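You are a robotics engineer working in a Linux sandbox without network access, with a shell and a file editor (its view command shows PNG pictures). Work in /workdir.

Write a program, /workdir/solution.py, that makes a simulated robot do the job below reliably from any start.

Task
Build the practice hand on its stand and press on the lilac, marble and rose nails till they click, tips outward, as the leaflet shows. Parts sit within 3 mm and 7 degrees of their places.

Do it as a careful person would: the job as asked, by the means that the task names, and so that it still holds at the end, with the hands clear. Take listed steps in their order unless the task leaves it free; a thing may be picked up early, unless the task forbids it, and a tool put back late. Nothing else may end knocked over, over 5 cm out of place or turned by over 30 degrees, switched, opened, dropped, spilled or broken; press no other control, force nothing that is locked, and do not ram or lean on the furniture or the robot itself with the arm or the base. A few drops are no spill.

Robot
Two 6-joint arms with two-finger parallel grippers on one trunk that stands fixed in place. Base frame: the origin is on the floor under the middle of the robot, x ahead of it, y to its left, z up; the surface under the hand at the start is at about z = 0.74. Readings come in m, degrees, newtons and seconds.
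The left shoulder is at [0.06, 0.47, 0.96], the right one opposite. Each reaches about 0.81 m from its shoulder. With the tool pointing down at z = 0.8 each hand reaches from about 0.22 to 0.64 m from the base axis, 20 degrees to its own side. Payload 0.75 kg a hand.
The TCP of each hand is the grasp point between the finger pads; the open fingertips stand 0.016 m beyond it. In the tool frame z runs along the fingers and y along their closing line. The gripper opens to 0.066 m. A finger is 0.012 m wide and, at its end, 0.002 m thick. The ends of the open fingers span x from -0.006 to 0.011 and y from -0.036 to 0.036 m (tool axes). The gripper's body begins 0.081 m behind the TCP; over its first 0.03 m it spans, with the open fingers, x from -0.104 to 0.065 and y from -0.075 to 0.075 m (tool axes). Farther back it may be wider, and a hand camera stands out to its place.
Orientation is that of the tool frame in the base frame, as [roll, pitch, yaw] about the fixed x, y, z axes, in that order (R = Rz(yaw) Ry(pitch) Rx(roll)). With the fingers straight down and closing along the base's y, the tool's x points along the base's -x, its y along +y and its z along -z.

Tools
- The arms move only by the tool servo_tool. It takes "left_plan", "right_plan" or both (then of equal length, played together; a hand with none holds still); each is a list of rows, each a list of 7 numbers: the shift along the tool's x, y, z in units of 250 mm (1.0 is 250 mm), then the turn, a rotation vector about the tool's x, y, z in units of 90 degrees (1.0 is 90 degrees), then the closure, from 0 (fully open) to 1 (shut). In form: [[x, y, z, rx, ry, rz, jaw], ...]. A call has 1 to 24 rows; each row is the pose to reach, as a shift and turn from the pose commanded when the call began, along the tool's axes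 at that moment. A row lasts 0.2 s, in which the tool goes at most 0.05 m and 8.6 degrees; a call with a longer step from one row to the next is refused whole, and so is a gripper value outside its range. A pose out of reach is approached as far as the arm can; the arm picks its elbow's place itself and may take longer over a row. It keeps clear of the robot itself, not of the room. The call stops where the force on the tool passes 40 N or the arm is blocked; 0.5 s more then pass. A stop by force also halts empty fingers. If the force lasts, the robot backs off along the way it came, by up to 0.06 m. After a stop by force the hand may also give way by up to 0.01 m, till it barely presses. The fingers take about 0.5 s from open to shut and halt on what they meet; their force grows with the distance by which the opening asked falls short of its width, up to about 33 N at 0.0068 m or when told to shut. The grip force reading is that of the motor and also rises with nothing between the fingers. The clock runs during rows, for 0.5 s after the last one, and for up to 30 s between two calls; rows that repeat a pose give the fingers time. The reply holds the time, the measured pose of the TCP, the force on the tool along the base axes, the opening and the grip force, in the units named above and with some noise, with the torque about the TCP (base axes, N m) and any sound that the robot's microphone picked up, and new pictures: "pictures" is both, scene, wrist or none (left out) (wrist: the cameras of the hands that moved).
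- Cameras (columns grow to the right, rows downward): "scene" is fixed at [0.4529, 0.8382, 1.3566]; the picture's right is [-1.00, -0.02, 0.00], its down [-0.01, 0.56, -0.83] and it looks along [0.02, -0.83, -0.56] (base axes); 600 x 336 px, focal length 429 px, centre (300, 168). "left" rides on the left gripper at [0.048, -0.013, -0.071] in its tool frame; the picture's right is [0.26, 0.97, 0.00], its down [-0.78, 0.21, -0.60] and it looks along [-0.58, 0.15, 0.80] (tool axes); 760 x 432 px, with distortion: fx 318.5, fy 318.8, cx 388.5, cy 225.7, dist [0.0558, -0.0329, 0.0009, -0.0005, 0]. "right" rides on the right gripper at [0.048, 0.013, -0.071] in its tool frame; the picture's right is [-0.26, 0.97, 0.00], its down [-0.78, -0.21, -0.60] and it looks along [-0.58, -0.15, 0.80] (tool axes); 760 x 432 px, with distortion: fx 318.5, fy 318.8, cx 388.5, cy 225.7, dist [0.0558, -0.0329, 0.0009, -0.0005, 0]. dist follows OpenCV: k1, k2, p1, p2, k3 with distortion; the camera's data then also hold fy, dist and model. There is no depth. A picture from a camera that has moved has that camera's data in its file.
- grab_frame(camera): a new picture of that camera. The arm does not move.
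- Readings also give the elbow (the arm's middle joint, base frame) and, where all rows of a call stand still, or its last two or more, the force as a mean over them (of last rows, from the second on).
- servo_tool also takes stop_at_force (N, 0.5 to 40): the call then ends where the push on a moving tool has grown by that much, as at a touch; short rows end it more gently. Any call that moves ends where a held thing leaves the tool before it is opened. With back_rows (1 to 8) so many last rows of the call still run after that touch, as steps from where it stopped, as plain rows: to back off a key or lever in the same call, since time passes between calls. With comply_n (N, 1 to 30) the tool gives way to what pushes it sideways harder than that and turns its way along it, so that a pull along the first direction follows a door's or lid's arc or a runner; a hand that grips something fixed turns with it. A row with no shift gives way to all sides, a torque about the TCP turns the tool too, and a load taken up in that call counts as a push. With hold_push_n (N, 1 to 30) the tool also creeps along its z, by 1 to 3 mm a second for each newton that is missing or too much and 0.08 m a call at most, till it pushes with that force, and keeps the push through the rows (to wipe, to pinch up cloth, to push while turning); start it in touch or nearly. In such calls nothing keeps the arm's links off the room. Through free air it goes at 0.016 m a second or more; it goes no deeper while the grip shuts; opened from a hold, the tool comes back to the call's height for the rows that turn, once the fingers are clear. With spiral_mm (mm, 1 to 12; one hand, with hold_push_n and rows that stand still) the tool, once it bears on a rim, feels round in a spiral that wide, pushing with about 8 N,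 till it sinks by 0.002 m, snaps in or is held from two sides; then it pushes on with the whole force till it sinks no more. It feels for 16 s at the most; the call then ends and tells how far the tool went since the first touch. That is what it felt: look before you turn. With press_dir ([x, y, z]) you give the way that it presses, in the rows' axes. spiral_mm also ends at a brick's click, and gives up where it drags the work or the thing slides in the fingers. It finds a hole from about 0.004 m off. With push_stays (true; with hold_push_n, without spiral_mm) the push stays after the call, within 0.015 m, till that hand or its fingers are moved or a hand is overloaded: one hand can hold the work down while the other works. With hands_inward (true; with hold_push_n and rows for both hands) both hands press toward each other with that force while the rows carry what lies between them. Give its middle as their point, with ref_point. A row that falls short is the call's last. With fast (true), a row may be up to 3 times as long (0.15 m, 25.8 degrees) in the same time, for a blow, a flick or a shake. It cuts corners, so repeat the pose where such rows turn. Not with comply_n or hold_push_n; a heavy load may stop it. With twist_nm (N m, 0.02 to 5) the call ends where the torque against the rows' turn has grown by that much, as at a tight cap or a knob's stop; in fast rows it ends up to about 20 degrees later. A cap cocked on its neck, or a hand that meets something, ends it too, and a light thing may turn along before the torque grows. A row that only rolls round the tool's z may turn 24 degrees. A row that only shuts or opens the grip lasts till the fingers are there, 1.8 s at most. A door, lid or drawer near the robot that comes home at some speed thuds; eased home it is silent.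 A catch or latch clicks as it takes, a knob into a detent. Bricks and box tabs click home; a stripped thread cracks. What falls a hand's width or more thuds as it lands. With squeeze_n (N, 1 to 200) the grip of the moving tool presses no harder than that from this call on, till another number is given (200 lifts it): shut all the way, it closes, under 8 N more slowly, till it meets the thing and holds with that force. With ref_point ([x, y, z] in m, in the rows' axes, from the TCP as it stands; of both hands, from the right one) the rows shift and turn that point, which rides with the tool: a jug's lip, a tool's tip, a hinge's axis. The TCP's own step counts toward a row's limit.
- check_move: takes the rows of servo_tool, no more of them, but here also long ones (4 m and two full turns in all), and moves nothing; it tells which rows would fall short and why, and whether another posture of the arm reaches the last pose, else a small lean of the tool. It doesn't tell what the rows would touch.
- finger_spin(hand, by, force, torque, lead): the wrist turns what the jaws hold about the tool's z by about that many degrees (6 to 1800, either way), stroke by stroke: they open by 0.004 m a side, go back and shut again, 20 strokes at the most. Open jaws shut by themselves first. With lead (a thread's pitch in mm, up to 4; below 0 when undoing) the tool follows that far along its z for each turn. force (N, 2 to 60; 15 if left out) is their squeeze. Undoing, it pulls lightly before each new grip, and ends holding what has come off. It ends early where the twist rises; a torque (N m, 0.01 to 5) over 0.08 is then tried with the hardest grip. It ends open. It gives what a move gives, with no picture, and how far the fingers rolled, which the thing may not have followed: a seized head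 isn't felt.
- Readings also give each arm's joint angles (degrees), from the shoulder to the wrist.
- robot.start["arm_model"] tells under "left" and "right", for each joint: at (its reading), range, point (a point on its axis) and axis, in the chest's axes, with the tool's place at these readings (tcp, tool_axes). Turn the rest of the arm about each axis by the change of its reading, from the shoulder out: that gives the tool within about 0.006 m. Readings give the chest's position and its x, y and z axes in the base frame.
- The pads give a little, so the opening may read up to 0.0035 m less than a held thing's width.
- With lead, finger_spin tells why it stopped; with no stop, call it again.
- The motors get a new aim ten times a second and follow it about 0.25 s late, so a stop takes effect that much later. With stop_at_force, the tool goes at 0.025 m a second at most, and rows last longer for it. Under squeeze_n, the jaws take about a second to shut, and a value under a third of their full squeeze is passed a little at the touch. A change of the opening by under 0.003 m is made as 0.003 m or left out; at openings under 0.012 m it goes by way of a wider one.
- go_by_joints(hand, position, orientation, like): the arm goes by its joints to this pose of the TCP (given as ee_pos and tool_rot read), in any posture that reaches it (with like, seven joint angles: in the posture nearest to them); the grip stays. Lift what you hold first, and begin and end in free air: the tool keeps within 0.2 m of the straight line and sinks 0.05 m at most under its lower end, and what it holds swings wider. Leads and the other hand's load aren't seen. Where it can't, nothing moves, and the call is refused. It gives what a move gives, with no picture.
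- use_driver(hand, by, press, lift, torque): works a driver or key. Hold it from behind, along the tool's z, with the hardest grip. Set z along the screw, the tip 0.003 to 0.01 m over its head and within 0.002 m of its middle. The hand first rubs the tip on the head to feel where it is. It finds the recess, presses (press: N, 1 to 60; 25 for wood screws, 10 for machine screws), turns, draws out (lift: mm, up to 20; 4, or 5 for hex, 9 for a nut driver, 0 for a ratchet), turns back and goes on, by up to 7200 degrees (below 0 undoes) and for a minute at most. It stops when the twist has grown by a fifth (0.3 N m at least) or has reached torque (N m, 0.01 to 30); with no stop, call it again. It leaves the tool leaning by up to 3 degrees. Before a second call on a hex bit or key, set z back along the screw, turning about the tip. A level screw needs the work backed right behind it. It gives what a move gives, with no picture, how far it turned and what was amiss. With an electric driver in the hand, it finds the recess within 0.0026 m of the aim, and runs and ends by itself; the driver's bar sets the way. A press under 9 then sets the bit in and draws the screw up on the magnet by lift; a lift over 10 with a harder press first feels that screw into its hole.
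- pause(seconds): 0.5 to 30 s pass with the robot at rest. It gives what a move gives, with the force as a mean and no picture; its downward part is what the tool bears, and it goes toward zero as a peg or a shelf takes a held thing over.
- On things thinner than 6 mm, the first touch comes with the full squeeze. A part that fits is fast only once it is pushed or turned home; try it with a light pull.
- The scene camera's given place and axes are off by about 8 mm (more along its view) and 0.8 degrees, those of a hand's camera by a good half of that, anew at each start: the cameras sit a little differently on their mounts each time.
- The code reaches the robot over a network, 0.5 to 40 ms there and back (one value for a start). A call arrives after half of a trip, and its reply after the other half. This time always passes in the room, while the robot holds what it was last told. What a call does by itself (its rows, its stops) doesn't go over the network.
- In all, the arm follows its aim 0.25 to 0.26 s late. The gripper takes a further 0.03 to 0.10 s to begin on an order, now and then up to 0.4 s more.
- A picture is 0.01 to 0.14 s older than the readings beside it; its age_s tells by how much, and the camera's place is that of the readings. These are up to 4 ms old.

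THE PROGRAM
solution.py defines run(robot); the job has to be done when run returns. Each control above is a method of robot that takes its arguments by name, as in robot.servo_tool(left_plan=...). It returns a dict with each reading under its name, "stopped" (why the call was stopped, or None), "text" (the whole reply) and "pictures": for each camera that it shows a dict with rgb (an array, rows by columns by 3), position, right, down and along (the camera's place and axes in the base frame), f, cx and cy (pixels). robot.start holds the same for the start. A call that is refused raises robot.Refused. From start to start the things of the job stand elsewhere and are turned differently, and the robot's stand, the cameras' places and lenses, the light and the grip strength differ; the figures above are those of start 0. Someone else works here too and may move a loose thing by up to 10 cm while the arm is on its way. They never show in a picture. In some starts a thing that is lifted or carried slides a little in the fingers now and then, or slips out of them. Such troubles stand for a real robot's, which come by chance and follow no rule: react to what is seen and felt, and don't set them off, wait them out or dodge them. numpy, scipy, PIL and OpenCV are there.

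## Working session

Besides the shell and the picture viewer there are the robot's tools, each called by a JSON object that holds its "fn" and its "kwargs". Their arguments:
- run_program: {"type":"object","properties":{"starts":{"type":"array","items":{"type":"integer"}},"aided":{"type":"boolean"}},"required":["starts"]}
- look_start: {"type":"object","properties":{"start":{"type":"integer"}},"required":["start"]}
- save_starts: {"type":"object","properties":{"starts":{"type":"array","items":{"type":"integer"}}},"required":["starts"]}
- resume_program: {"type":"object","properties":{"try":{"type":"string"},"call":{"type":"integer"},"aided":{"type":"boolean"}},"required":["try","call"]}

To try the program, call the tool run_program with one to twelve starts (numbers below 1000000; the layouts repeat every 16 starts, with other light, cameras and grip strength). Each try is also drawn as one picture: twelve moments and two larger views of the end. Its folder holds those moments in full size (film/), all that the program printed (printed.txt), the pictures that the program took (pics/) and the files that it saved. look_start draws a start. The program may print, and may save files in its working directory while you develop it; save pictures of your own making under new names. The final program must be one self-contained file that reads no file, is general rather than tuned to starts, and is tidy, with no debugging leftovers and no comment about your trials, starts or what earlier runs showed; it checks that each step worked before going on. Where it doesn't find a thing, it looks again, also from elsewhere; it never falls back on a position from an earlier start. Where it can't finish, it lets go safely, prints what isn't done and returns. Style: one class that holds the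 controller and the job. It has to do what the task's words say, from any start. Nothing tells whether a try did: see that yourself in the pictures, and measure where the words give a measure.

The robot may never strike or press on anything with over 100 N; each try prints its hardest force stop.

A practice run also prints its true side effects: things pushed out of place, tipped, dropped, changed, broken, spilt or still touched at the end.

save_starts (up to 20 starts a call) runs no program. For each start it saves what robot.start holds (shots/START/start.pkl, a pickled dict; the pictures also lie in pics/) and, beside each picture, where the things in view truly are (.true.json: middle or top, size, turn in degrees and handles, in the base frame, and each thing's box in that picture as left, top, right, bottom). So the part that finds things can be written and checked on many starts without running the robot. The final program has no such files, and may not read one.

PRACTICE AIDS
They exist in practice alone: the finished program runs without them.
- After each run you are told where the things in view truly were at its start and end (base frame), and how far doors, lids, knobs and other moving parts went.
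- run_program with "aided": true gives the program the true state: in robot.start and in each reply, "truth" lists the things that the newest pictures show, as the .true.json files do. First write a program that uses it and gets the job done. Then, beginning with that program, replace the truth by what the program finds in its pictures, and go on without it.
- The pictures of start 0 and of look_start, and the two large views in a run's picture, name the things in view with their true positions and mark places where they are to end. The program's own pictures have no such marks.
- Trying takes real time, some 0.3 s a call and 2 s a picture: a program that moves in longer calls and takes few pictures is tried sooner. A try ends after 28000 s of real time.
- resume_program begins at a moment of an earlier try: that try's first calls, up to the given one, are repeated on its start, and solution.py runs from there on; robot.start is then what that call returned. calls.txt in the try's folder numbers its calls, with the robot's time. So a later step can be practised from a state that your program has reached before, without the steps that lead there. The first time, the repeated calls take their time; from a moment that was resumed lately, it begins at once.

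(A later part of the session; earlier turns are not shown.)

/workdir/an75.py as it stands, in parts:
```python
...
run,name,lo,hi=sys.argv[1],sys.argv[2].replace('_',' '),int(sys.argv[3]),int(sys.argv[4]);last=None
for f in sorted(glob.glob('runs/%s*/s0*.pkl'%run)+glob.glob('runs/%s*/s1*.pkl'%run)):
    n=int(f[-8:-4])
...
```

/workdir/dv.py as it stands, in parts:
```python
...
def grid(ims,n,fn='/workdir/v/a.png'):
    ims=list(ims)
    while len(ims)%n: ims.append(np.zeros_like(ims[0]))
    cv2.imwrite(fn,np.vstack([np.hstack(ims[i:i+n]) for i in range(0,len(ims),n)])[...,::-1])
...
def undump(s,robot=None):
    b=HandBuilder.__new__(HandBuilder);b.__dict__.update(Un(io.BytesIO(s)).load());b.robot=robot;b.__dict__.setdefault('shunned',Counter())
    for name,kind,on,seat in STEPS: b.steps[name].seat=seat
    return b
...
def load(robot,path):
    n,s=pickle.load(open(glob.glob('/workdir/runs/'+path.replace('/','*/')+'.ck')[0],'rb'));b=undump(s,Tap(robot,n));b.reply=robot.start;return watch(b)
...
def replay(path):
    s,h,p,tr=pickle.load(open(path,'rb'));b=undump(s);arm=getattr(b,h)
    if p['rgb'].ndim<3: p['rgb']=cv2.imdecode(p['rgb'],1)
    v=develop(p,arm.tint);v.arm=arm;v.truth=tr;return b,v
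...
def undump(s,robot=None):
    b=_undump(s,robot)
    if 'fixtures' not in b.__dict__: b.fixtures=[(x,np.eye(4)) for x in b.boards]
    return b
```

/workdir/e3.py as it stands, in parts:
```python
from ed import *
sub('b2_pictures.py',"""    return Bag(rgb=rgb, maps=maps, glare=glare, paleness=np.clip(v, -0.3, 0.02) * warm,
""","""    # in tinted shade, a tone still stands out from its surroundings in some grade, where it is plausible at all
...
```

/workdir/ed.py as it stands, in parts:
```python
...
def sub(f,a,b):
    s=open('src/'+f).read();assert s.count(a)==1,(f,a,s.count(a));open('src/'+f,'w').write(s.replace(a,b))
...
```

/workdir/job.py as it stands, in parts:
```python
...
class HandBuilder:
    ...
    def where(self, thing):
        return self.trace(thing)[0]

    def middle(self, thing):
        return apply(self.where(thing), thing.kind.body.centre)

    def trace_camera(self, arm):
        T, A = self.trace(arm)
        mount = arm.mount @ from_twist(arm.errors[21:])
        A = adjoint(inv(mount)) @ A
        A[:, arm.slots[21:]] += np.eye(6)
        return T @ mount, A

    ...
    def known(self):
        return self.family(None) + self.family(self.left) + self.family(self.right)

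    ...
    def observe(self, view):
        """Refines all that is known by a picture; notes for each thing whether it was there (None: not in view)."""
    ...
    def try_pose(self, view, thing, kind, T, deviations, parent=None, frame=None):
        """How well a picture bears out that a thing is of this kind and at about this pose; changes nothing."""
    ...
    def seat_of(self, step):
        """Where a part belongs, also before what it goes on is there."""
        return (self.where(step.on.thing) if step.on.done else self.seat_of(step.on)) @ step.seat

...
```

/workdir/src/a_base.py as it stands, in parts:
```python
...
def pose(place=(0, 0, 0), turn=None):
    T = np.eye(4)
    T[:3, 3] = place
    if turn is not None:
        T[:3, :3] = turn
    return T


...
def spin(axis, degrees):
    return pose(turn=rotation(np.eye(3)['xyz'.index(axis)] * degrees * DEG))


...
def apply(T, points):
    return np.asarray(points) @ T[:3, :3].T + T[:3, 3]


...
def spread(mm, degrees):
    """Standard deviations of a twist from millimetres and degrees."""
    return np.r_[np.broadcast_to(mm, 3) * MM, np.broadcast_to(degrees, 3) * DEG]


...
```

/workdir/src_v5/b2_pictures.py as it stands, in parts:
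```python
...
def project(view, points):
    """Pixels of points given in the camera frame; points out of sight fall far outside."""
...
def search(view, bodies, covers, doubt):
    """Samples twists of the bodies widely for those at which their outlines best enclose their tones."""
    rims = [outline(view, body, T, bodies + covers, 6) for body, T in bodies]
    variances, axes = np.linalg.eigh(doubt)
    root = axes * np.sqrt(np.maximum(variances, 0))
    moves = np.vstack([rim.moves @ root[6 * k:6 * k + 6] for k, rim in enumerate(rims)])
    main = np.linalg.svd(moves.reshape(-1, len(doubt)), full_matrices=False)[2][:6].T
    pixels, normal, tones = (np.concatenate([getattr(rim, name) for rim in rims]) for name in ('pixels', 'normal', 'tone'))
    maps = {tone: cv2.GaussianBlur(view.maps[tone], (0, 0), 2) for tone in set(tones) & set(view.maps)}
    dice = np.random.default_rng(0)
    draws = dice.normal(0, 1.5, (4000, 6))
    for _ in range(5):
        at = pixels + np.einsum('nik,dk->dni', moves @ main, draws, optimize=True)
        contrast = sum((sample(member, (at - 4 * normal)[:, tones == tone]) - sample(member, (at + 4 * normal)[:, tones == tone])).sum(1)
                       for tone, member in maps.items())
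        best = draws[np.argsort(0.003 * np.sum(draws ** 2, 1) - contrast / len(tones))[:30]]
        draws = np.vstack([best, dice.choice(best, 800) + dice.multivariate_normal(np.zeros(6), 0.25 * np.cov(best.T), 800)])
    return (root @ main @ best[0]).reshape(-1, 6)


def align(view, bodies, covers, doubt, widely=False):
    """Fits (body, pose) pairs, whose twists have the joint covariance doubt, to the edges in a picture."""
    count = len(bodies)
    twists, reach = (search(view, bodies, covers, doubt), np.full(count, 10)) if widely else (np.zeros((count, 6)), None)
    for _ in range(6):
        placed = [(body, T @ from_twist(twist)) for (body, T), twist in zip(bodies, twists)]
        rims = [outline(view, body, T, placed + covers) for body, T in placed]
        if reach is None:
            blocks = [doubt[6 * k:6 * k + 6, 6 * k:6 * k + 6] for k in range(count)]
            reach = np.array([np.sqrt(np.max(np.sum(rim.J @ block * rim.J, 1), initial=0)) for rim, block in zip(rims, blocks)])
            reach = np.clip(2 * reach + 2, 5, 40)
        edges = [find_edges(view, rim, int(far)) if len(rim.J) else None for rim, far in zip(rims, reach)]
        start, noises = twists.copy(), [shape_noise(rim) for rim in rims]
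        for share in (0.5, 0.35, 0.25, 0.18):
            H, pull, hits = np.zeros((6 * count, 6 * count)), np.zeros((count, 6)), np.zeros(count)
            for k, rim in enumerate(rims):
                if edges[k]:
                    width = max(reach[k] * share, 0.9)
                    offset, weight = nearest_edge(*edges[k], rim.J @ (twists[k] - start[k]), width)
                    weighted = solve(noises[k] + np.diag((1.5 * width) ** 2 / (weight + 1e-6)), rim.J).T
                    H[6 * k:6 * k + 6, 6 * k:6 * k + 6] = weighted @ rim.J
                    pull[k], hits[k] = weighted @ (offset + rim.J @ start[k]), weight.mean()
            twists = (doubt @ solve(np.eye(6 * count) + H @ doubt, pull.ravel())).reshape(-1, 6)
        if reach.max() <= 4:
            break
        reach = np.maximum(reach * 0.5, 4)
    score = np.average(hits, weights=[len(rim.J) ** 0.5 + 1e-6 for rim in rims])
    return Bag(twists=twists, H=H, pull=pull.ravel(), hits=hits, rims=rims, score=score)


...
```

```bash
cd /workdir && python3 - <<'E'
from ed import *
sub('b2_pictures.py','''    main = np.linalg.svd(moves.reshape(-1, len(doubt)), full_matrices=False)[2][:6].T
''','''    main = np.linalg.eigh(np.einsum('nik,nil->kl', moves, moves))[1][:, -6:]
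''')
sub('b2_pictures.py','''    twists, reach = (search(view, bodies, covers, doubt), np.full(count, 10)) if widely else (np.zeros((count, 6)), None)
''','''    twists, reach = (search(view, bodies, covers, doubt), np.full(count, 10)) if widely else (np.zeros((count, 6)), None)
''')
sub('b2_pictures.py','''    maps = {tone: cv2.GaussianBlur(view.maps[tone], (0, 0), 2) for tone in set(tones) & set(view.maps)}
''','''    maps = {tone: cv2.GaussianBlur(view.maps[tone], (0, 0), 2) for tone in set(tones) & set(view.maps)}
    if not maps:
        return np.zeros((len(bodies), 6))
''')
E
./build.sh; cat > an79.py <<'E'
from dv import *
# upright against on its back, for nails lying low
ims=[]
for a in sys.argv[1:]:
  run,rng=a.split(':');lo,hi=map(int,rng.split('-'))
  for f in sorted(glob.glob('runs/%s*/s0*.pkl'%run)):
    n=int(f[-8:-4])
    if not lo<=n<=hi: continue
    b,v=replay(f)
    if v.arm.load: continue
    b.observe(v);cam=b.trace_camera(v.arm)[0]
    for t in b.known():
        if t.kind.group!='nail' or b.middle(t)[2]>.756 or not t.seen or t.shown<.9: continue
        x=min([x for x in v.truth if x['name']==t.kind.name],key=lambda x:norm(b.middle(t)-x['centre']))
        d=b.middle(t)-cam[:3,3]
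        if norm(d)>.2: continue
        T=b.where(t);up=T[:3,1]*(1,1,0);U=pose(b.middle(t))@spin('z',np.degrees(np.arctan2(-up[0],up[1])));o=[]
        for k,R in enumerate((np.eye(4),spin('x',6)@spin('y',180),spin('x',-6)@spin('y',180))):
            o.append(b.try_pose(v,t,t.kind,U@R@pose(-t.kind.body.centre),spread((3,3,2),(1,1,4))))
        side=abs(np.degrees(np.arctan2(*np.abs(U[:3,:3].T@d)[:2])))
        print(run[-2:],n,t.kind.name[:4],'true %3d'%x['tilt'],'d %3.0f elev %2.0f side %2.0f'%(norm(d)*1e3,np.degrees(np.arcsin(-d[2]/norm(d))),side),' '.join('%.2f'%r.score for r in o),' diff %5.2f'%(o[0].score-max(o[1].score,o[2].score)))
        c=project(v,apply(inv(cam),b.middle(t)));h=int(17*318/norm(d)/1e3*1.15);X,Y=np.clip(c,[h,h],[760-h,432-h]).astype(int)
        im=np.ascontiguousarray(cv2.resize(np.clip(v.rgb,0,255).astype(np.uint8)[Y-h:Y+h,X-h:X+h],(160,160),interpolation=cv2.INTER_CUBIC)[::-1,::-1]);cv2.putText(im,'%d t%d'%(n,x['tilt']),(3,12),0,.45,(255,255,0),1,cv2.LINE_AA);ims.append(im)
grid(ims[:36],9)
E
python3 an79.py 058:54-114 058:186-204 041_start53:644-650 053_start73:627-764
```

```text
58 55 rose true 174 d 109 elev 69 side 78 0.85 0.87 0.87  diff -0.02
58 58 rose true 174 d 108 elev 37 side 80 0.72 0.74 0.75  diff -0.03
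58 62 rose true 174 d 110 elev 38 side  9 0.66 0.69 0.76  diff -0.10
58 66 rose true 174 d 113 elev 27 side 84 0.63 0.72 0.76  diff -0.13
58 70 rose true 174 d 111 elev 26 side  6 0.52 0.47 0.72  diff -0.20
58 73 rose true 174 d 153 elev 65 side 11 0.83 0.82 0.79  diff  0.02
58 75 rose true 174 d 118 elev 71 side 12 0.83 0.83 0.84  diff -0.01
58 99 rose true   0 d 184 elev 85 side 62 0.85 0.82 0.83  diff  0.02
58 102 rose true   0 d 107 elev 68 side 77 0.86 0.85 0.85  diff  0.01
58 104 rose true   0 d 108 elev 38 side 82 0.86 0.80 0.84  diff  0.02
58 106 rose true   0 d 114 elev 39 side  7 0.72 0.61 0.57  diff  0.11
58 110 rose true   0 d 111 elev 25 side 84 0.84 0.76 0.75  diff  0.08
58 113 rose true   0 d 152 elev 72 side 18 0.73 0.69 0.61  diff  0.04
58 186 lila true 174 d 182 elev 84 side 72 0.87 0.88 0.88  diff -0.01
58 188 lila true 174 d 111 elev 66 side 80 0.75 0.71 0.73  diff  0.02
58 188 rose true   0 d 131 elev 51 side 12 0.81 0.69 0.66  diff  0.12
58 197 rose true   0 d 130 elev 24 side 38 0.73 0.67 0.49  diff  0.06
58 199 lila true 174 d 109 elev 27 side  2 0.55 0.52 0.69  diff -0.14
58 201 lila true 174 d 151 elev 64 side 23 0.85 0.86 0.82  diff -0.00
58 203 marb true   0 d 145 elev 46 side  0 0.79 0.67 0.68  diff  0.11
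58 203 lila true 174 d 110 elev 69 side 23 0.85 0.84 0.82  diff  0.00
53 644 marb true 174 d 167 elev 82 side 78 0.79 0.78 0.78  diff  0.01
53 646 marb true 174 d 136 elev 83 side 77 0.79 0.77 0.78  diff  0.02
73 627 rose true   0 d 160 elev 40 side  9 0.83 0.79 0.55  diff  0.04
73 629 rose true   0 d 117 elev 45 side 11 0.80 0.74 0.53  diff  0.05
73 650 rose true   0 d 172 elev 86 side 24 0.77 0.72 0.73  diff  0.04
73 658 rose true   0 d 160 elev 81 side 40 0.79 0.77 0.75  diff  0.02
73 660 rose true   0 d 121 elev 80 side 49 0.77 0.75 0.77  diff  0.00
73 687 rose true   0 d 173 elev 45 side  8 0.77 0.64 0.81  diff -0.05
73 694 rose true   0 d 158 elev 37 side  8 0.69 0.62 0.77  diff -0.08
73 696 rose true   0 d 113 elev 46 side 11 0.73 0.65 0.62  diff  0.08
73 723 rose true   0 d 185 elev 60 side  4 0.80 0.77 0.82  diff -0.02
73 731 rose true   0 d 162 elev 73 side 23 0.81 0.76 0.82  diff -0.01
73 733 rose true   0 d 117 elev 75 side 27 0.80 0.76 0.80  diff -0.00
73 762 rose true   0 d 164 elev 51 side  9 0.83 0.76 0.78  diff  0.05
73 764 rose true   0 d 111 elev 58 side 14 0.80 0.74 0.75  diff  0.05
```

View /workdir/v/a.png

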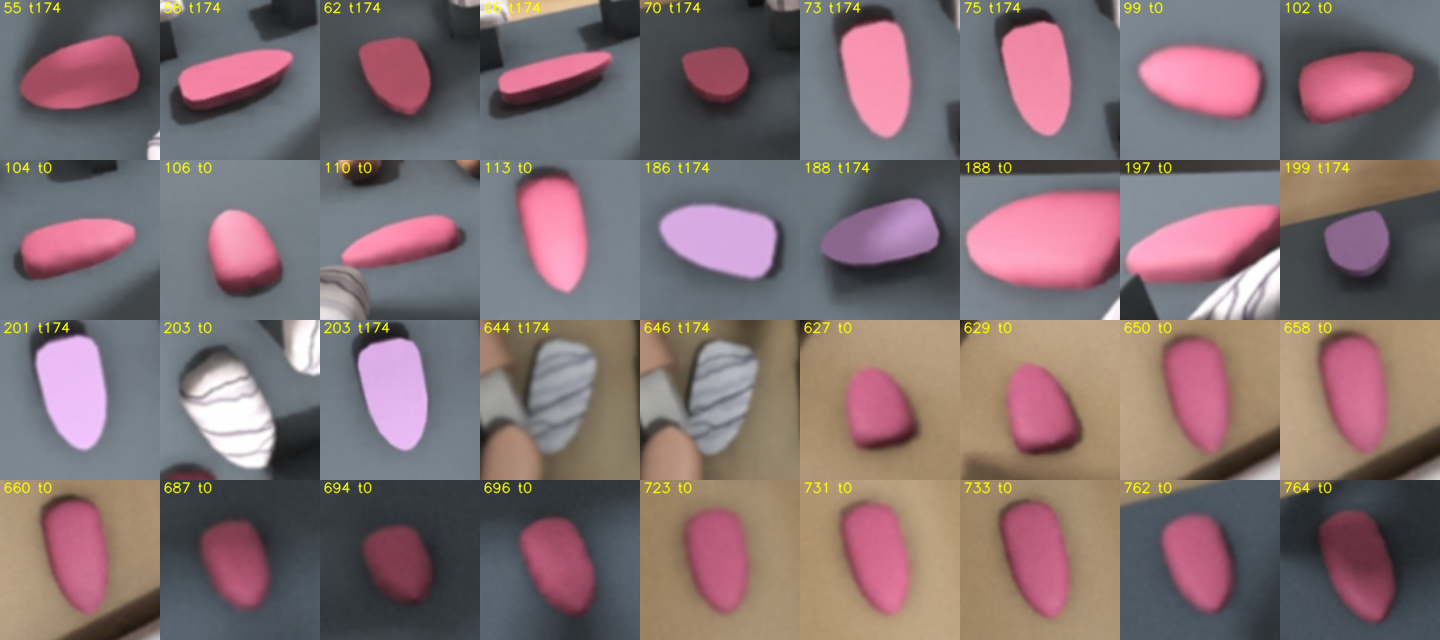

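```bash
cd /workdir && cat > an80.py <<'E'
from dv import *
# truth of each nail against its finger: last before the click, and at the end
def rel(tr,b,st):
    F=b.where(st.on.thing);fc=apply(F,st.on.kind.body.centre)
    f=[t for t in tr if ('finger' in t['name'] and 'board' not in t['name'] or 'thumb' in t['name']) and norm(fc-t['centre'])<.014]
    c=[t for t in tr if t['name']==st.kind.name and norm(b.seat_of(st)[:3,3]-t['centre'])<.016]
    if not c or not f: return None
    f,n=f[0],c[0];R=spin('z',f['yaw'])[:3,:3];d=R.T@(np.array(n['centre'])-f['centre'])+st.on.kind.body.centre-st.kind.body.centre-st.seat[:3,3]
    return np.r_[d*1e3,(n['yaw']-f['yaw']+180)%360-180]
A=[]
for d in sorted(glob.glob('runs/'+sys.argv[1]+'*')):
    L=open(d+'/log.txt').read().splitlines();step=None;fs=sorted(glob.glob(d+'/s[0-9]*.pkl'))
    for i,l in enumerate(L):
        m=re.search(r'== (\w+ \w+) failures',l)
        if m: step=m.group(1)
        if 'heard: snap' in l and step and 'nail' in step:
            o=[]
            for group in [f for f in fs if int(f[-8:-4])<int(l[:4])][::-1][:2],[f for f in fs if int(f[-8:-4])>int(l[:4])][::-1][:12]:
                for f in group:
                    s,h,p,tr=pickle.load(open(f,'rb'));b=undump(s);st=b.steps[step]
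                    r=rel(tr,b,st) if st.on.thing and st.on.thing.T is not None else None
                    if r is not None: o.append(r);break
            if len(o)==2: A.append(np.r_[o[0],o[1]])
A=np.array(A);print(len(A),A.mean(0),A.std(0))
for a in A[np.argsort(A[:,1])][list(range(6))+list(range(-7,0))]: print(a)
print('slope y',np.polyfit(A[:,1],A[:,5],1),'x',np.polyfit(A[:,0],A[:,4],1),'yaw',np.polyfit(A[:,3],A[:,7],1))
E
python3 an80.py 053
```

```text
49 [ 0.1 -1.1  1.6 -0.2  0.1 -1.2  0.1  0. ] [0.5 0.8 0.5 3.  0.5 0.4 0.4 3.1]
[-0.  -2.2  0.9  0.  -0.5 -1.5 -0.1  1. ]
[ 0.3 -2.1 -0.1 -1.   0.3 -1.4  0.9  0. ]
[-0.6 -2.   0.9 -1.   0.9 -1.3 -0.1  0. ]
[-0.3 -1.9  1.9  2.   0.4 -0.3 -0.1  0. ]
[-0.3 -1.9  0.9  0.   0.2 -2.  -0.1  1. ]
[ 0.4 -1.8  1.9  2.  -0.3 -1.8 -0.1  1. ]
[-0.4 -0.4  1.9  0.  -0.2 -1.  -0.1 -1. ]
[-0.  -0.3  1.9  5.  -0.  -1.3 -0.1  5. ]
[ 0.5 -0.1  1.9  0.  -0.3 -0.8 -0.1  0. ]
[ 0.6  0.6  1.9  0.   0.  -1.3 -0.1  2. ]
[ 0.2  0.9  0.9 -1.   0.4 -1.8 -0.1  5. ]
[-0.2  1.4  1.9  0.   0.7 -0.9 -0.1 -2. ]
[ 0.1  1.5  1.9  0.   0.4 -1.5 -0.1  0. ]
slope y [-0.  -1.2] x [0.  0.1] yaw [0.9 0.2]
```

```bash
cd /workdir && ls && wc -l src/*.py && cat build.sh && cat devrun.py && cat solution.py
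```

```text
__pycache__
an1.py
an10.py
an11.py
an12.py
an13.py
an14.py
an15.py
an16.py
an17.py
an18.py
an19.py
an2.py
an20.py
an21.py
an22.py
an23.py
an24.py
an25.py
an26.py
an27.py
an28.py
an29.py
an3.py
an30.py
an31.py
an32.py
an33.py
an34.py
an35.py
an36.py
an37.py
an38.py
an39.py
an4.py
an40.py
an41.py
an42.py
an43.py
an44.py
an45.py
an46.py
an47.py
an48.py
an49.py
an5.py
an50.py
an51.py
an52.py
an53.py
an6.py
an60.py
an61.py
an62.py
an63.py
an64.py
an65.py
an66.py
an67.py
an68.py
an69.py
an7.py
an70.py
an71.py
an72.py
an73.py
an74.py
an75.py
an76.py
an77.py
an78.py
an79.py
an8.py
an80.py
an9.py
bodyB.pkl
build.sh
bundle.py
cal.py
core.py
dev.py
devrun.py
dv.py
e1.py
e2.py
e3.py
e4.py
e5.py
e6.py
ed.py
fing.pkl
fit2.py
fitdev.py
job.py
job_old.py
job_v1.py
lg.py
m_cams.pkl
m_jaw.pkl
nail.pkl
ortho.py
palm.pkl
pics
runs
sheet.py
shots
show.py
solution.py
solution_fallback.py
src
src_v1
src_v2
src_v3
src_v4
src_v5
start0
up.py
v
xflip.py
xp.py
xrel.py
zoom.py
    75 src/a_base.py
   130 src/b1_shapes.py
   258 src/b2_pictures.py
    38 src/b3_kinds.py
    79 src/b4_grips.py
    41 src/b5_steps.py
    45 src/c_head.py
   251 src/d_arm.py
   272 src/e_see.py
   246 src/f_plan.py
   192 src/g_handle.py
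   368 src/h_job.py
     2 src/z_run.py
  1997 total
#!/bin/bash
cd /workdir; python3 - <<'P'
import glob
parts=[open(f).read().rstrip('\n') for f in sorted(glob.glob('src/*.py'))]
out=parts[0]
for p in parts[1:]: out+=('\n\n' if p.startswith('    ') else '\n\n\n')+p
open('job.py','w').write(out+'\n')
P
import sys; sys.path.insert(0,'/workdir')
from dv import *
def run(robot):
    watch(HandBuilder(Tap(robot))).run()
import sys; sys.path.insert(0,'/workdir')
import xflip
def run(robot): xflip.run(robot,'053_start74/survey')
```

```bash
cd /workdir && cat src/h_job.py
```

```text
    # ------------------------------------------------------------ the job

    def work(self):
        return list(self.steps.values())[1:]

    def survey(self):
        """Looks over the table from several sides with each hand, which also calibrates the arms."""
        views = []
        for arm in self.arms:
            self.calibrate_camera(self.view_of(arm, self.robot.start['pictures'][arm.name]))
        self.park(self.left)
        for arm in (self.right, self.left):
            for x, y, distance, yaw, pitch in SURVEY:
                self.set_jaws(arm, 66 if yaw else 20)
                turn = spin('z', yaw * arm.side) @ spin('y', -pitch) @ DOWN
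                self.travel(arm, self.aim_camera(arm, turn, (x, y * arm.side, TABLE), distance))
                views.append(self.snap(arm))
                self.calibrate_camera(views[-1])
                self.observe(views[-1])
                self.discover(views[-1])
            self.park(arm)
        for thing in self.known():
            if thing is not self.stand:
                self.rest(thing)
        self.map_table(views)

    def find(self, kind):
        """The loose things of a kind; looks for a lost one where it was last, and if none is known all over the table."""
        def found():
            return [thing for thing in self.known() if thing.kind is kind and not any(step.thing is thing and step.done for step in self.work())]

        def lost():
            return [thing.last for thing in self.things if thing.kind is kind and thing.T is None and thing.last is not None]

        places = list(product((0.33, 0.46, 0.58), (0.04, -0.12, -0.26, -0.4, 0.2, 0.36)))
        for last in lost():
            places.sort(key=lambda place: norm(place - last[:2]))
            for distance, yaw in (0.26, 0), (0.22, 80), (0.22, -60):
                if lost():
                    self.inspect(last, distance, yaw)
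        for yaw, place in product((10, 80), places):
            if not found():
                self.inspect(place, 0.26, yaw)
        if not found():
            raise LookupError(f'no {kind.name} is to be seen')
        return found()

    def place_stand(self):
        """Pulls the stand nearer by its key if the work on it would be hard to reach."""
        self.find(STAND)
        move = self.best_stand_shift()
        if move.any():
            T = self.where(self.stand)
            costs = sum(self.strains(self.stand, STAND.grips, at) for at in (T, pose(move) @ T)) + [grip.cost for grip in STAND.grips]
            plan = self.cheapest(costs, STAND.grips)
            if np.isfinite(plan.cost):
                self.grasp(self.stand, plan)
                self.move(plan.arm, pose(move * (1 + 0.005 / norm(move))) @ self.tool(plan.arm), 5)
                self.let_go(plan.arm)
                self.declare(self.stand, pose([*self.stand.T[:2, 3], TABLE]) @ spin('z', heading(self.stand.T)), FLAT / 2)
                self.review(plan.arm)

    def misfit(self, step, thing):
        """A part's shift (mm) and turn (degrees) from its seat."""
        return to_twist(inv(self.seat_of(step)) @ self.where(thing)) / spread(1, 1)

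    def engaged(self, step, thing):
        """Whether a finger has its peg in its socket, or a nail lies on its finger."""
        off = self.misfit(step, thing)
        if step.kind.group == 'nail':
            return norm(off[:2]) < 8 and off[2] < 3
        return step.kind.group == 'finger' and -step.fit.depth + 2 < off[1] < 5 and norm(off[[0, 2]]) < 5 and norm(off[3:]) < 15

    def fetch(self, step):
        """Takes the part for a step in a grip that can fit it, by way of a free spot if need be."""
        for _ in range(4):
            things = self.find(step.kind)
            things = [thing for thing in things if self.engaged(step, thing)] or things
            thing, plan = min(((thing, self.plan(step, thing)) for thing in things), key=lambda option: option[1].cost)
            if np.isinf(plan.cost):
                self.lose(thing)
                raise Setback(f'the {thing.kind.name} cannot be gripped as it lies')
            self.grasp(thing, plan)
            if plan.then:
                self.pass_over(thing, plan)
                return plan.then.arm
            if plan.put is None:
                return plan.arm
            (self.flip if plan.grip is FLIP_TAKE else self.put_down)(plan.arm, plan.put)
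        raise Setback(f'the {step.kind.name} does not come to lie as it should')

    def station(self, step, arm, offset):
        """The tool pose that has the held part this far (mm) from its seat."""
        return self.seat_of(step) @ shift(*offset) @ inv(arm.load.T)

    def align(self, step, arm, offset, across, along, tries):
        """Brings the engaging point of the held part to a station, to so many millimetres across and along its way."""
        return self.settle(arm, self.station(step, arm, offset), apply(arm.load.T, np.array(step.fit.point) * MM),
                           np.where(step.fit.out, along, across), self.seat_of(step)[:3, :3], tries)

    def watch(self, arm, play=0.0):
        """Looks at the held part and the stand, which may have slid by so many millimetres."""
        self.loosen(self.stand, spread((play, play, 0), (0, 0, play / 2)))
        self.look(arm)
        if not any(thing.seen for thing in (self.stand, *self.family(self.stand))):
            raise Setback('the stand is not where it was')
        if arm.load.seen is False and arm.load.shown > 0.27:
            raise Setback(f'the {arm.load.kind.name} is not in the jaws as it was')

    def present(self, step, arm):
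        """Carries the held part to the last station before its seat."""
        self.rise(arm, 15)
        self.look(arm)
        if np.isinf(self.strain(arm, self.station(step, arm, step.fit.way[1]), arm.width, self.obstacles(arm.load))):
            self.set_aside(arm, step)
            raise Setback(f'the {step.kind.name} cannot be fitted as it lies in the jaws')
        for finger in self.family(self.stand):
            if finger.kind.group == 'finger':
                self.loosen(finger, FINGER_PLAY, shift(y=8))
        seen = False
        for go, offset, play in zip((self.travel, self.move), step.fit.way, (1, 0)):
            go(arm, self.station(step, arm, offset))
            self.watch(arm, play)
            seen = seen or step.on.thing.seen
        if step.kind.group == 'nail' and not seen:
            raise Setback(f'the {step.on.name} is not where it was')

    def gap(self, step, thing):
        """How far (mm) a part still has to go along its way."""
        off = self.misfit(step, thing)
        return (off[:3] + np.cross(off[3:] * DEG, step.fit.point)) @ step.fit.out

    def enter(self, step, arm):
        """Feels the held part into the mouth of its seat."""
        out, depth = step.fit.out, step.fit.depth
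        for a, b in ((0, 0), (0, 0), (0, 1), (1, 0)) if step.failures % 2 == 0 else ((0, 0), (0, 0), (0, -1), (-1, 0)):
            aside = 1.1 * np.array([a, b * abs(out[2]), b * abs(out[1])])
            aside[2] += self.align(step, arm, out * (depth + 2) + aside, 0.5, 1, 10) * (1 - out[2])
            self.move(arm, self.station(step, arm, out * (depth - 2.5) + aside), 3)
            self.align(step, arm, out * (depth - 2.5) + aside, 0.6, 2, 3)
            self.move(arm, self.station(step, arm, out * (depth - 8)), 3)
            self.watch(arm, 2.5)
            if self.gap(step, arm.load) < depth - 4.2:
                return
            self.move(arm, self.station(step, arm, out * (depth + 2)), 3)
            self.watch(arm, 0.5)
        self.move(arm, self.station(step, arm, step.fit.way[1]))
        raise Setback(f'the {step.name} did not go in')

    def slide_in(self, step, arm):
        """Slides the held cradle bar, palm or finger into its seat."""
        if not self.engaged(step, arm.load):
            self.present(step, arm)
            self.enter(step, arm)
        for _ in range(3):
            self.move(arm, self.station(step, arm, -step.fit.out), 3)
            if step.kind is CRADLE:
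                self.bear_down(arm, self.station(step, arm, (0, 0, 0)), 10)
                self.relax(arm)
            self.watch(arm, 1.5)
            if self.gap(step, arm.load) < 1:
                break
        self.let_go(arm, step.on.thing)
        self.loosen(step.thing, spread(1, 2))

    def lay_on(self, step, arm):
        """Lays the held nail on its finger; it is let go only right over the middle, as it would glance off elsewhere."""
        nail, finger = arm.load, step.on.thing
        if self.engaged(step, nail):
            self.rise(arm, 7)
            self.watch(arm, 0.7)
        else:
            self.present(step, arm)
        for round_ in range(6):
            self.align(step, arm, NAIL_RELEASE, np.array([0.45, 0.75, 0]), 1, 8)
            self.loosen(finger, FINGER_PLAY / 2, shift(y=8))
            self.watch(arm)
            off = self.misfit(step, nail) - np.r_[NAIL_RELEASE, 0, 0, 0]
            if (finger.seen or round_ > 1) and np.all(np.abs(off) < np.array([0.6, 0.85, 1.4, 4, 4, 2.5]) * (1 + round_ / 12)):
                break
        else:
            raise Setback(f'the {step.name} does not come to hang over its finger')
        self.let_go(arm, finger, 15)
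        flat = shift(*nail.T[:2, 3] / MM, step.seat[2, 3] / MM + NAIL_PROUD) @ spin('z', heading(nail.T))
        self.declare(nail, flat, spread((1, 1, 0.3), (1, 1, 3)), finger)

    def hold_palm(self, arm, palm, hold):
        """Holds the palm down, as a push on a fingertip would lever it off its key."""
        self.set_jaws(arm, 66)
        self.travel(arm, above(self.where(palm) @ hold, 30))
        self.look(arm)
        self.set_jaws(arm, 0)
        goal = self.where(palm) @ hold
        self.move(arm, above(goal, 3), 5)
        self.settle(arm, above(goal, 1), TIP[:3, 3], (2, 2, 1.5), tries=4)
        self.bear_down(arm, goal, 26)

    def press_on(self, step):
        """Presses on the laid nail with shut jaws till it clicks."""
        nail, plan = step.thing, self.plan_press(step.thing)
        if np.isinf(plan.cost):
            raise Setback(f'the {step.name} cannot be pressed as the stand is placed')
        arm, helper = plan.arm, self.other(plan.arm)
        self.shunned[arm.name, id(plan.press)] += 1
        if norm(to_twist(inv(self.tool(arm)) @ plan.tool) / spread(30, 8)) > 1:
            self.park(helper)
            self.travel(arm, above(plan.tool, 18))
            self.look(arm)
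        self.hold_palm(helper, nail.parent.parent, plan.hold.T)
        self.set_jaws(arm, 0)
        self.move(arm, above(self.pressing_pose(nail, plan.tool), 6))
        self.loosen(self.stand, spread((0.7, 0.7, 0), (0, 0, 0.3)))
        self.look(arm)
        goal = self.pressing_pose(nail, plan.tool)
        self.settle(arm, above(goal, 1), lowest_corner(goal), (0.7, 0.9, 1), self.where(nail)[:3, :3])
        self.move(arm, above(goal, -2), 3)
        self.bear_down(arm, goal, 36, lambda: self.clicks)
        if self.clicks:
            step.done, nail.T = True, nail.T @ shift(z=-NAIL_PROUD)
        for hand in arm, helper:
            self.rise(hand, 25)
            self.set_jaws(hand, 66)
        self.park(helper)
        if not self.clicks:
            raise Setback(f'the {step.name} did not click')

    def sits(self, step):
        """Whether a part was seen in its seat, as far as the last look showed it."""
        off = self.misfit(step, step.thing)
        return step.thing.seen is not False and norm(off[:3]) < 2.5 and norm(off[3:]) < 5

    def install(self, step):
        """Fits a part and makes sure that it sits; a nail that already lies in its place is only pressed on."""
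        self.clicks = 0
        if not (step.thing and step.thing.parent is step.on.thing and step.thing.seen and self.sits(step)):
            self.undo(step)
            arm = next((arm for arm in self.arms if arm.load), None) or self.fetch(step)
            step.thing = arm.load
            if step.kind.group == 'nail':
                self.lay_on(step, arm)
            else:
                self.slide_in(step, arm)
            self.loosen(self.stand, spread((1, 1, 0), (0, 0, 0.5)))
            self.look(arm)
            if not self.sits(step):
                self.review(arm)
                if not self.sits(step):
                    raise Setback(f'the {step.name} does not sit in its place')
        if step.kind.group == 'nail':
            self.press_on(step)
        step.done = True
        self.trust_seat(step)

    def trust_seat(self, step):
        """Takes in that a part in its seat has little play."""
        A, noise = np.zeros((6, len(self.doubt))), np.diag(step.fit.play ** 2)
        A[:, step.thing.slots] = np.eye(6)
        self.correct(A, inv(noise), solve(noise, to_twist(inv(step.thing.T) @ step.seat)), 0)

    def undo(self, step):
        """Takes a part as loose again."""
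        thing, step.thing, step.done = step.thing, None, False
        if thing and thing.parent is step.on.thing:
            self.hand_over(thing, None)
            if thing.seen is False:
                self.lose(thing)

    def review(self, arm=None, yaw=45):
        """Looks at the stand and all that is on it from farther away."""
        if self.stand.T is not None:
            self.loosen(self.stand, FLAT / 3)
            for thing in self.family(self.stand):
                self.loosen(thing, spread(0.7, 1))
            self.inspect(apply(self.where(self.stand), (0, -0.03, 0)), 0.24, yaw, arm)
            if not any(thing.seen for thing in (self.stand, *self.family(self.stand))):
                self.lose(self.stand)
        self.find(STAND)

    def audit(self, arm=None, yaw=45):
        """Reviews the work; a fitted part that three looks from different sides miss has left its seat."""
        missed = [step for step in self.work() if step.done]
        for turn in (0, -50, 45):
            if missed or not turn:
                self.review(arm, yaw + turn)
                missed = [step for step in missed if not step.thing.seen and (turn or step.thing.seen is False and step.thing.shown > 0.4)]
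        for step in missed[::-1]:
            if not (step.kind.group == 'nail' and any(step.on is other for other in missed)):
                self.undo(step)

    def recover(self, step):
        """Gets both hands clear after a setback; keeps a part in the jaws only for a second try."""
        if step.on and step.kind.group == 'nail' and self.clicks:
            step.done = True
        for arm in sorted(self.arms, key=lambda arm: apply(self.tool(arm), TIP[:3, 3])[0]):
            self.relax(arm)
            if arm.load is self.stand:
                self.let_go(arm)
            elif arm.load and self.engaged(step, arm.load):
                self.let_go(arm)
            elif apply(self.tool(arm), TIP[:3, 3])[2] < TABLE + 0.075:
                self.rise(arm, 30)
        for arm in self.arms:
            if arm.load and (arm.load.seen is False or step.failures % 3 == 0):
                self.park(self.other(arm))
                self.set_aside(arm, step)
        self.audit()

    def next_step(self):
        return next((step for step in self.work() if not step.done), None)

    def attempt(self, step, action):
        """Tries something till it works or another step has become due, up to a limit."""
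        due, troubled = self.next_step(), False
        self.shunned.clear()
        while step.failures < 12:
            try:
                if troubled:
                    self.recover(step)
                if self.next_step() is due:
                    action()
                return
            except Setback as trouble:
                print(f'{step.name}: {trouble}')
                step.failures += 1
                troubled = True
        raise LookupError(f'the {step.name} could not be put in place')

    def check(self):
        """Looks the finished hand over with each camera; a finger that has crept out has to be fitted again."""
        fingers = [step for step in self.work() if step.kind.group == 'finger']
        for step in fingers:
            self.loosen(step.thing, spread((0.3, 2.5, 0.3), 0.5))
        for arm in self.arms:
            self.audit(arm, 20)
        for step in fingers:
            if step.done and step.on.done and (not self.sits(step) or self.gap(step, step.thing) > 2):
                self.undo(step)

    def build(self):
        for _ in range(3):
            while step := self.next_step():
                self.attempt(step, lambda: self.install(step))
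            self.attempt(self.steps['stand'], self.check)
            if not self.next_step():
                break

    def withdraw(self, arm):
        """Lays down what a hand still holds and takes it clear of the work."""
        for _ in range(3):
            try:
                self.relax(arm)
                if arm.load:
                    self.set_aside(arm)
                return self.park(arm)
            except Setback as trouble:
                print(trouble)

    def run(self):
        try:
            self.survey()
            self.attempt(self.steps['stand'], self.place_stand)
            self.build()
        except LookupError as trouble:
            print(trouble)
        for arm in self.arms:
            self.withdraw(arm)
        missing = [step.name for step in self.work() if not step.done]
        print('Not done: ' + ', '.join(missing) if missing else 'The hand is built and all five nails have clicked.')
```

```bash
cd /workdir && cat src/g_handle.py
```

```text
    # ------------------------------------------------------------ handling

    def travel(self, arm, goal):
        """Takes the hand and its load to a pose, no higher over the things on the way than is safe."""
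        start, ends = self.tool(arm), (arm.q, self.joints_for(arm, goal))
        if ends[1] is None:
            raise Setback('out of reach')
        points = np.vstack([HOUSING, jaw_points(arm.width)[::3]])
        if arm.load:
            points = np.vstack([points, apply(arm.load.T, arm.load.kind.body.points)])
        obstacles = self.obstacles(arm.load)
        way = [start] + [self.true_chain(arm, q)[0] for q in self.straight(arm, *ends, 12)]
        lowest = np.array([apply(T, points)[:, 2].min() for T in way])
        for height in TABLE + np.arange(30, 130, 10) * MM:
            raised = [above(T, max(height - low, 0) / MM) for T, low in zip(way, lowest)]
            if all(self.room(apply(T, points), obstacles) > 12 for T in raised):
                break
        path = [arm.q]
        for T in [*raised[:-1:3], raised[-1], goal]:
            q = self.joints_for(arm, T, path[-1])
            if q is not None and np.abs(q - path[-1]).max() > 0.05 * DEG:
                path += self.straight(arm, path[-1], q, 30)
        self.drive(arm, path[1:] + [ends[1]])

    def rise(self, arm, mm):
        """Lifts the hand straight up, or draws it back if it cannot reach that."""
        T = self.tool(arm)
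        for goal in above(T, mm), above(T, mm / 2) @ shift(z=-mm / 2), T @ shift(z=-mm):
            if self.joints_for(arm, goal, arm.q) is not None:
                return self.move(arm, goal, 8)

    def park(self, arm):
        goal = pose((0.31, 0.36 * arm.side, 0.95)) @ DOWN
        if norm(self.tool(arm)[:3, 3] - goal[:3, 3]) > 0.05:
            self.travel(arm, goal)

    def inspect(self, target, distance, yaw=0, arm=None):
        """Looks down at a place, with the given arm or the nearer one."""
        nearer = self.left if target[1] > 0 else self.right
        for arm in [arm] if arm else (nearer, self.other(nearer)):
            goal = self.vantage(arm, np.array([*target[:2], TABLE + 0.01]), distance, -arm.side * yaw)
            if goal is not None:
                self.park(self.other(arm))
                if not arm.load:
                    self.set_jaws(arm, 66)
                self.travel(arm, goal)
                return self.look(arm)

    def opening(self, tool, thing):
        """The widest that the jaws should open around a thing without touching its neighbours."""
        widths = np.minimum(thing.kind.width + np.array([14, 11, 8, 6]), 66)
        return next((width for width in widths if self.jaw_room(tool, width, self.obstacles(thing)) > 1.5), widths[-1])

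    def confirm(self, thing, expected):
        """Makes sure that the last look showed a thing about where it was expected."""
        if thing.T is not None and not thing.seen and thing.shown > 0.25:
            self.lose(thing)
        if thing.T is None or np.any(np.abs(to_twist(inv(expected) @ self.where(thing))) > spread(9, 12)):
            raise Setback(f'the {thing.kind.name} is not where it was')
        if thing.parent is None and thing is not self.stand:
            self.rest(thing)

    def reach_for(self, thing, plan, aloft):
        """Brings the open jaws around a thing, looking at it twice on the way."""
        arm, expected = plan.arm, self.where(thing)
        up = expected[:3, 2] if aloft else np.array([0, 0, 1])

        def over(mm):
            return pose(up * mm * MM) @ self.where(thing) @ plan.hold

        self.set_jaws(arm, 66)
        hover = self.aim_camera(arm, over(0), self.middle(thing), 0.155 + thing.kind.body.radius / 3)
        self.travel(arm, hover if self.joints_for(arm, hover) is not None else over(50))
        self.loosen(thing, spread((2, 2, 0.5), (1, 1, 3)))
        view = self.look(arm)
        if thing.T is not None and thing.parent is None and thing is not self.stand:
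            self.reconsider(view, thing)
        self.confirm(thing, expected)
        height = next((mm for mm in (22, 30, 38) if self.room(apply(over(mm), jaw_points(66)), self.obstacles()) > 6), 46)
        self.move(arm, over(38 if aloft else height), 10)
        self.look(arm)
        self.confirm(thing, expected)
        self.set_jaws(arm, 45 if plan.grip.askew else self.opening(over(0), thing))
        self.settle(arm, over(height - 6), within=(1, 1, 1.5 if aloft else 3))
        if thing.kind.group == 'nail' and self.middle(thing)[2] < TABLE + 0.015:
            # the pads have to rest on the surface to get low enough on a nail that lies flat
            self.move(arm, over(5), 5)
            self.settle(arm, over(4), TIP[:3, 3], (0.8, 0.8, 0.8), tries=6)
            self.bear_down(arm, over(0), 6)
        else:
            self.move(arm, over(2), 5)
            self.settle(arm, over(0), TIP[:3, 3], (0.8, 0.8, 0.7), tries=6)

    def on_post(self, thing):
        return thing.kind.group == 'nail' and thing.parent is None and abs(thing.T[2, 3] - TABLE - 0.018) < 0.004

    def grasp(self, thing, plan):
        """Takes hold of a thing on the table or in the other hand."""
        arm, aloft = plan.arm, self.other(plan.arm).load is thing
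        if not aloft:
            self.park(self.other(arm))
        self.shunned[arm.name, id(plan.grip)] += 1
        self.reach_for(thing, plan, aloft)
        self.set_jaws(arm, 0)
        if not (arm.width > 8 and (plan.grip.askew or thing is self.stand or abs(arm.width + 1 - thing.kind.width) < 3 + thing.kind.width / 15)):
            self.set_jaws(arm, arm.width + 25)
            raise Setback(f'the jaws did not close on the {thing.kind.name} as they should')
        self.shunned[arm.name, id(plan.grip)] -= 1
        if self.on_post(thing):
            self.fixtures.append((POST, self.where(thing)))
        self.hand_over(thing, arm)
        arm.load, pads = thing, inv(thing.T) @ TIP
        self.loosen(thing, spread((0.7, 2, 0.7), (4, 1.5, 4)), pads)
        if not plan.grip.askew:
            # the pads centre a part and square it up
            A, noise = np.zeros((3, len(self.doubt))), np.diag([0.6 * MM, 1.5 * DEG, 1.5 * DEG]) ** 2
            A[:, thing.slots] = adjoint(inv(pads))[1::2]
            self.correct(A, inv(noise), solve(noise, to_twist(inv(plan.hold @ TIP) @ pads)[1::2]), 0)

    def pass_over(self, thing, plan):
        """Offers the held part to the other hand; puts it back if that does not take it."""
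        giver, taker, origin = plan.arm, plan.then.arm, self.tool(plan.arm)
        try:
            self.rise(giver, 30)
            self.travel(giver, plan.air @ plan.hold)
            self.look(giver)
            self.grasp(thing, plan.then)
        except Setback:
            self.draw_back(taker)
            if giver.load:
                self.put_down(giver, origin)
            raise
        self.release(giver, giver.width + 14)
        self.draw_back(giver)

    def draw_back(self, arm):
        self.move(arm, self.tool(arm) @ shift(z=-45), 8)
        self.park(arm)

    def reconsider(self, view, thing):
        """Tries whether a close picture shows a thing turned otherwise, or another kind of finger."""
        kinds = kinds_like(thing.kind) if thing.kind.group == 'finger' else [thing.kind]
        own, *rivals = [self.try_pose(view, thing, kind, thing.T @ variant, kind.doubt / 2)
                        for kind in sorted(kinds, key=lambda kind: kind is not thing.kind) for variant in (np.eye(4), *kind.variants)]
        best = max(rivals, key=SCORE)
        if best.score > max(own.score + 0.04, 0.5):
            self.lose(thing)
            self.adopt(best)

    def let_go(self, arm, parent=None, rise=35):
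        thing = arm.load
        self.relax(arm)
        width = 66 if thing is self.stand else max(self.opening(self.tool(arm), thing), arm.width + 7)
        self.hand_over(thing, parent)
        self.release(arm, width)
        self.rise(arm, rise)
        self.set_jaws(arm, 66)

    def put_down(self, arm, tool):
        """Sets the held part down with the tool at this pose and finds out how it lies."""
        thing = arm.load
        self.travel(arm, above(tool, 12))
        self.settle(arm, above(tool, 8), within=(3, 3, 1.5), tries=3)
        low = max(0.5, (apply(tool @ thing.T, thing.kind.body.points)[:, 2].min() - apply(tool, jaw_points(arm.width))[:, 2].min()) / MM + PAD_BEYOND_TIP)
        self.move(arm, above(tool, low + 0.5), 4)
        self.settle(arm, above(tool, low), TIP[:3, 3], (3, 3, 1), tries=3)
        self.let_go(arm)
        self.lose(thing)
        self.inspect(thing.last, 0.19, 30, arm)

    def flip(self, arm, end):
        """Draws the held nail over its tip, so that it swings between the slack pads and falls right side up."""
        thing, start = arm.load, end @ inv(FLIP_END) @ FLIP_START
        self.travel(arm, above(start, 10))
        self.settle(arm, above(start, 2), TIP[:3, 3], (3, 3, 1.5), tries=3)
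        self.slacken(arm, 12)
        self.move(arm, end, 3)
        self.let_go(arm)
        self.lose(thing)
        self.inspect(apply(end, TIP[:3, 3]), 0.19, 30, arm)

    def set_aside(self, arm, step=None):
        """Puts a part down that cannot be fitted as it is held."""
        thing = arm.load
        take = np.array([[0 if one is arm else np.inf] for one in self.arms])
        give = np.minimum(self.fitting_costs(step, thing), 50) if step else np.zeros((2, len(thing.kind.grips)))
        plan = self.plan_relay(thing, ([Bag(T=inv(thing.T))], take), (thing.kind.grips, give))
        if np.isinf(plan.cost):
            low = apply(self.where(thing), thing.kind.body.points)
            drop = next(mm for mm in range(400) if self.room(low - (0, 0, mm * MM), self.obstacles(thing)) < 3 or low[:, 2].min() - mm * MM < TABLE)
            plan.put = above(self.tool(arm), -drop)
        self.put_down(arm, plan.put)
```

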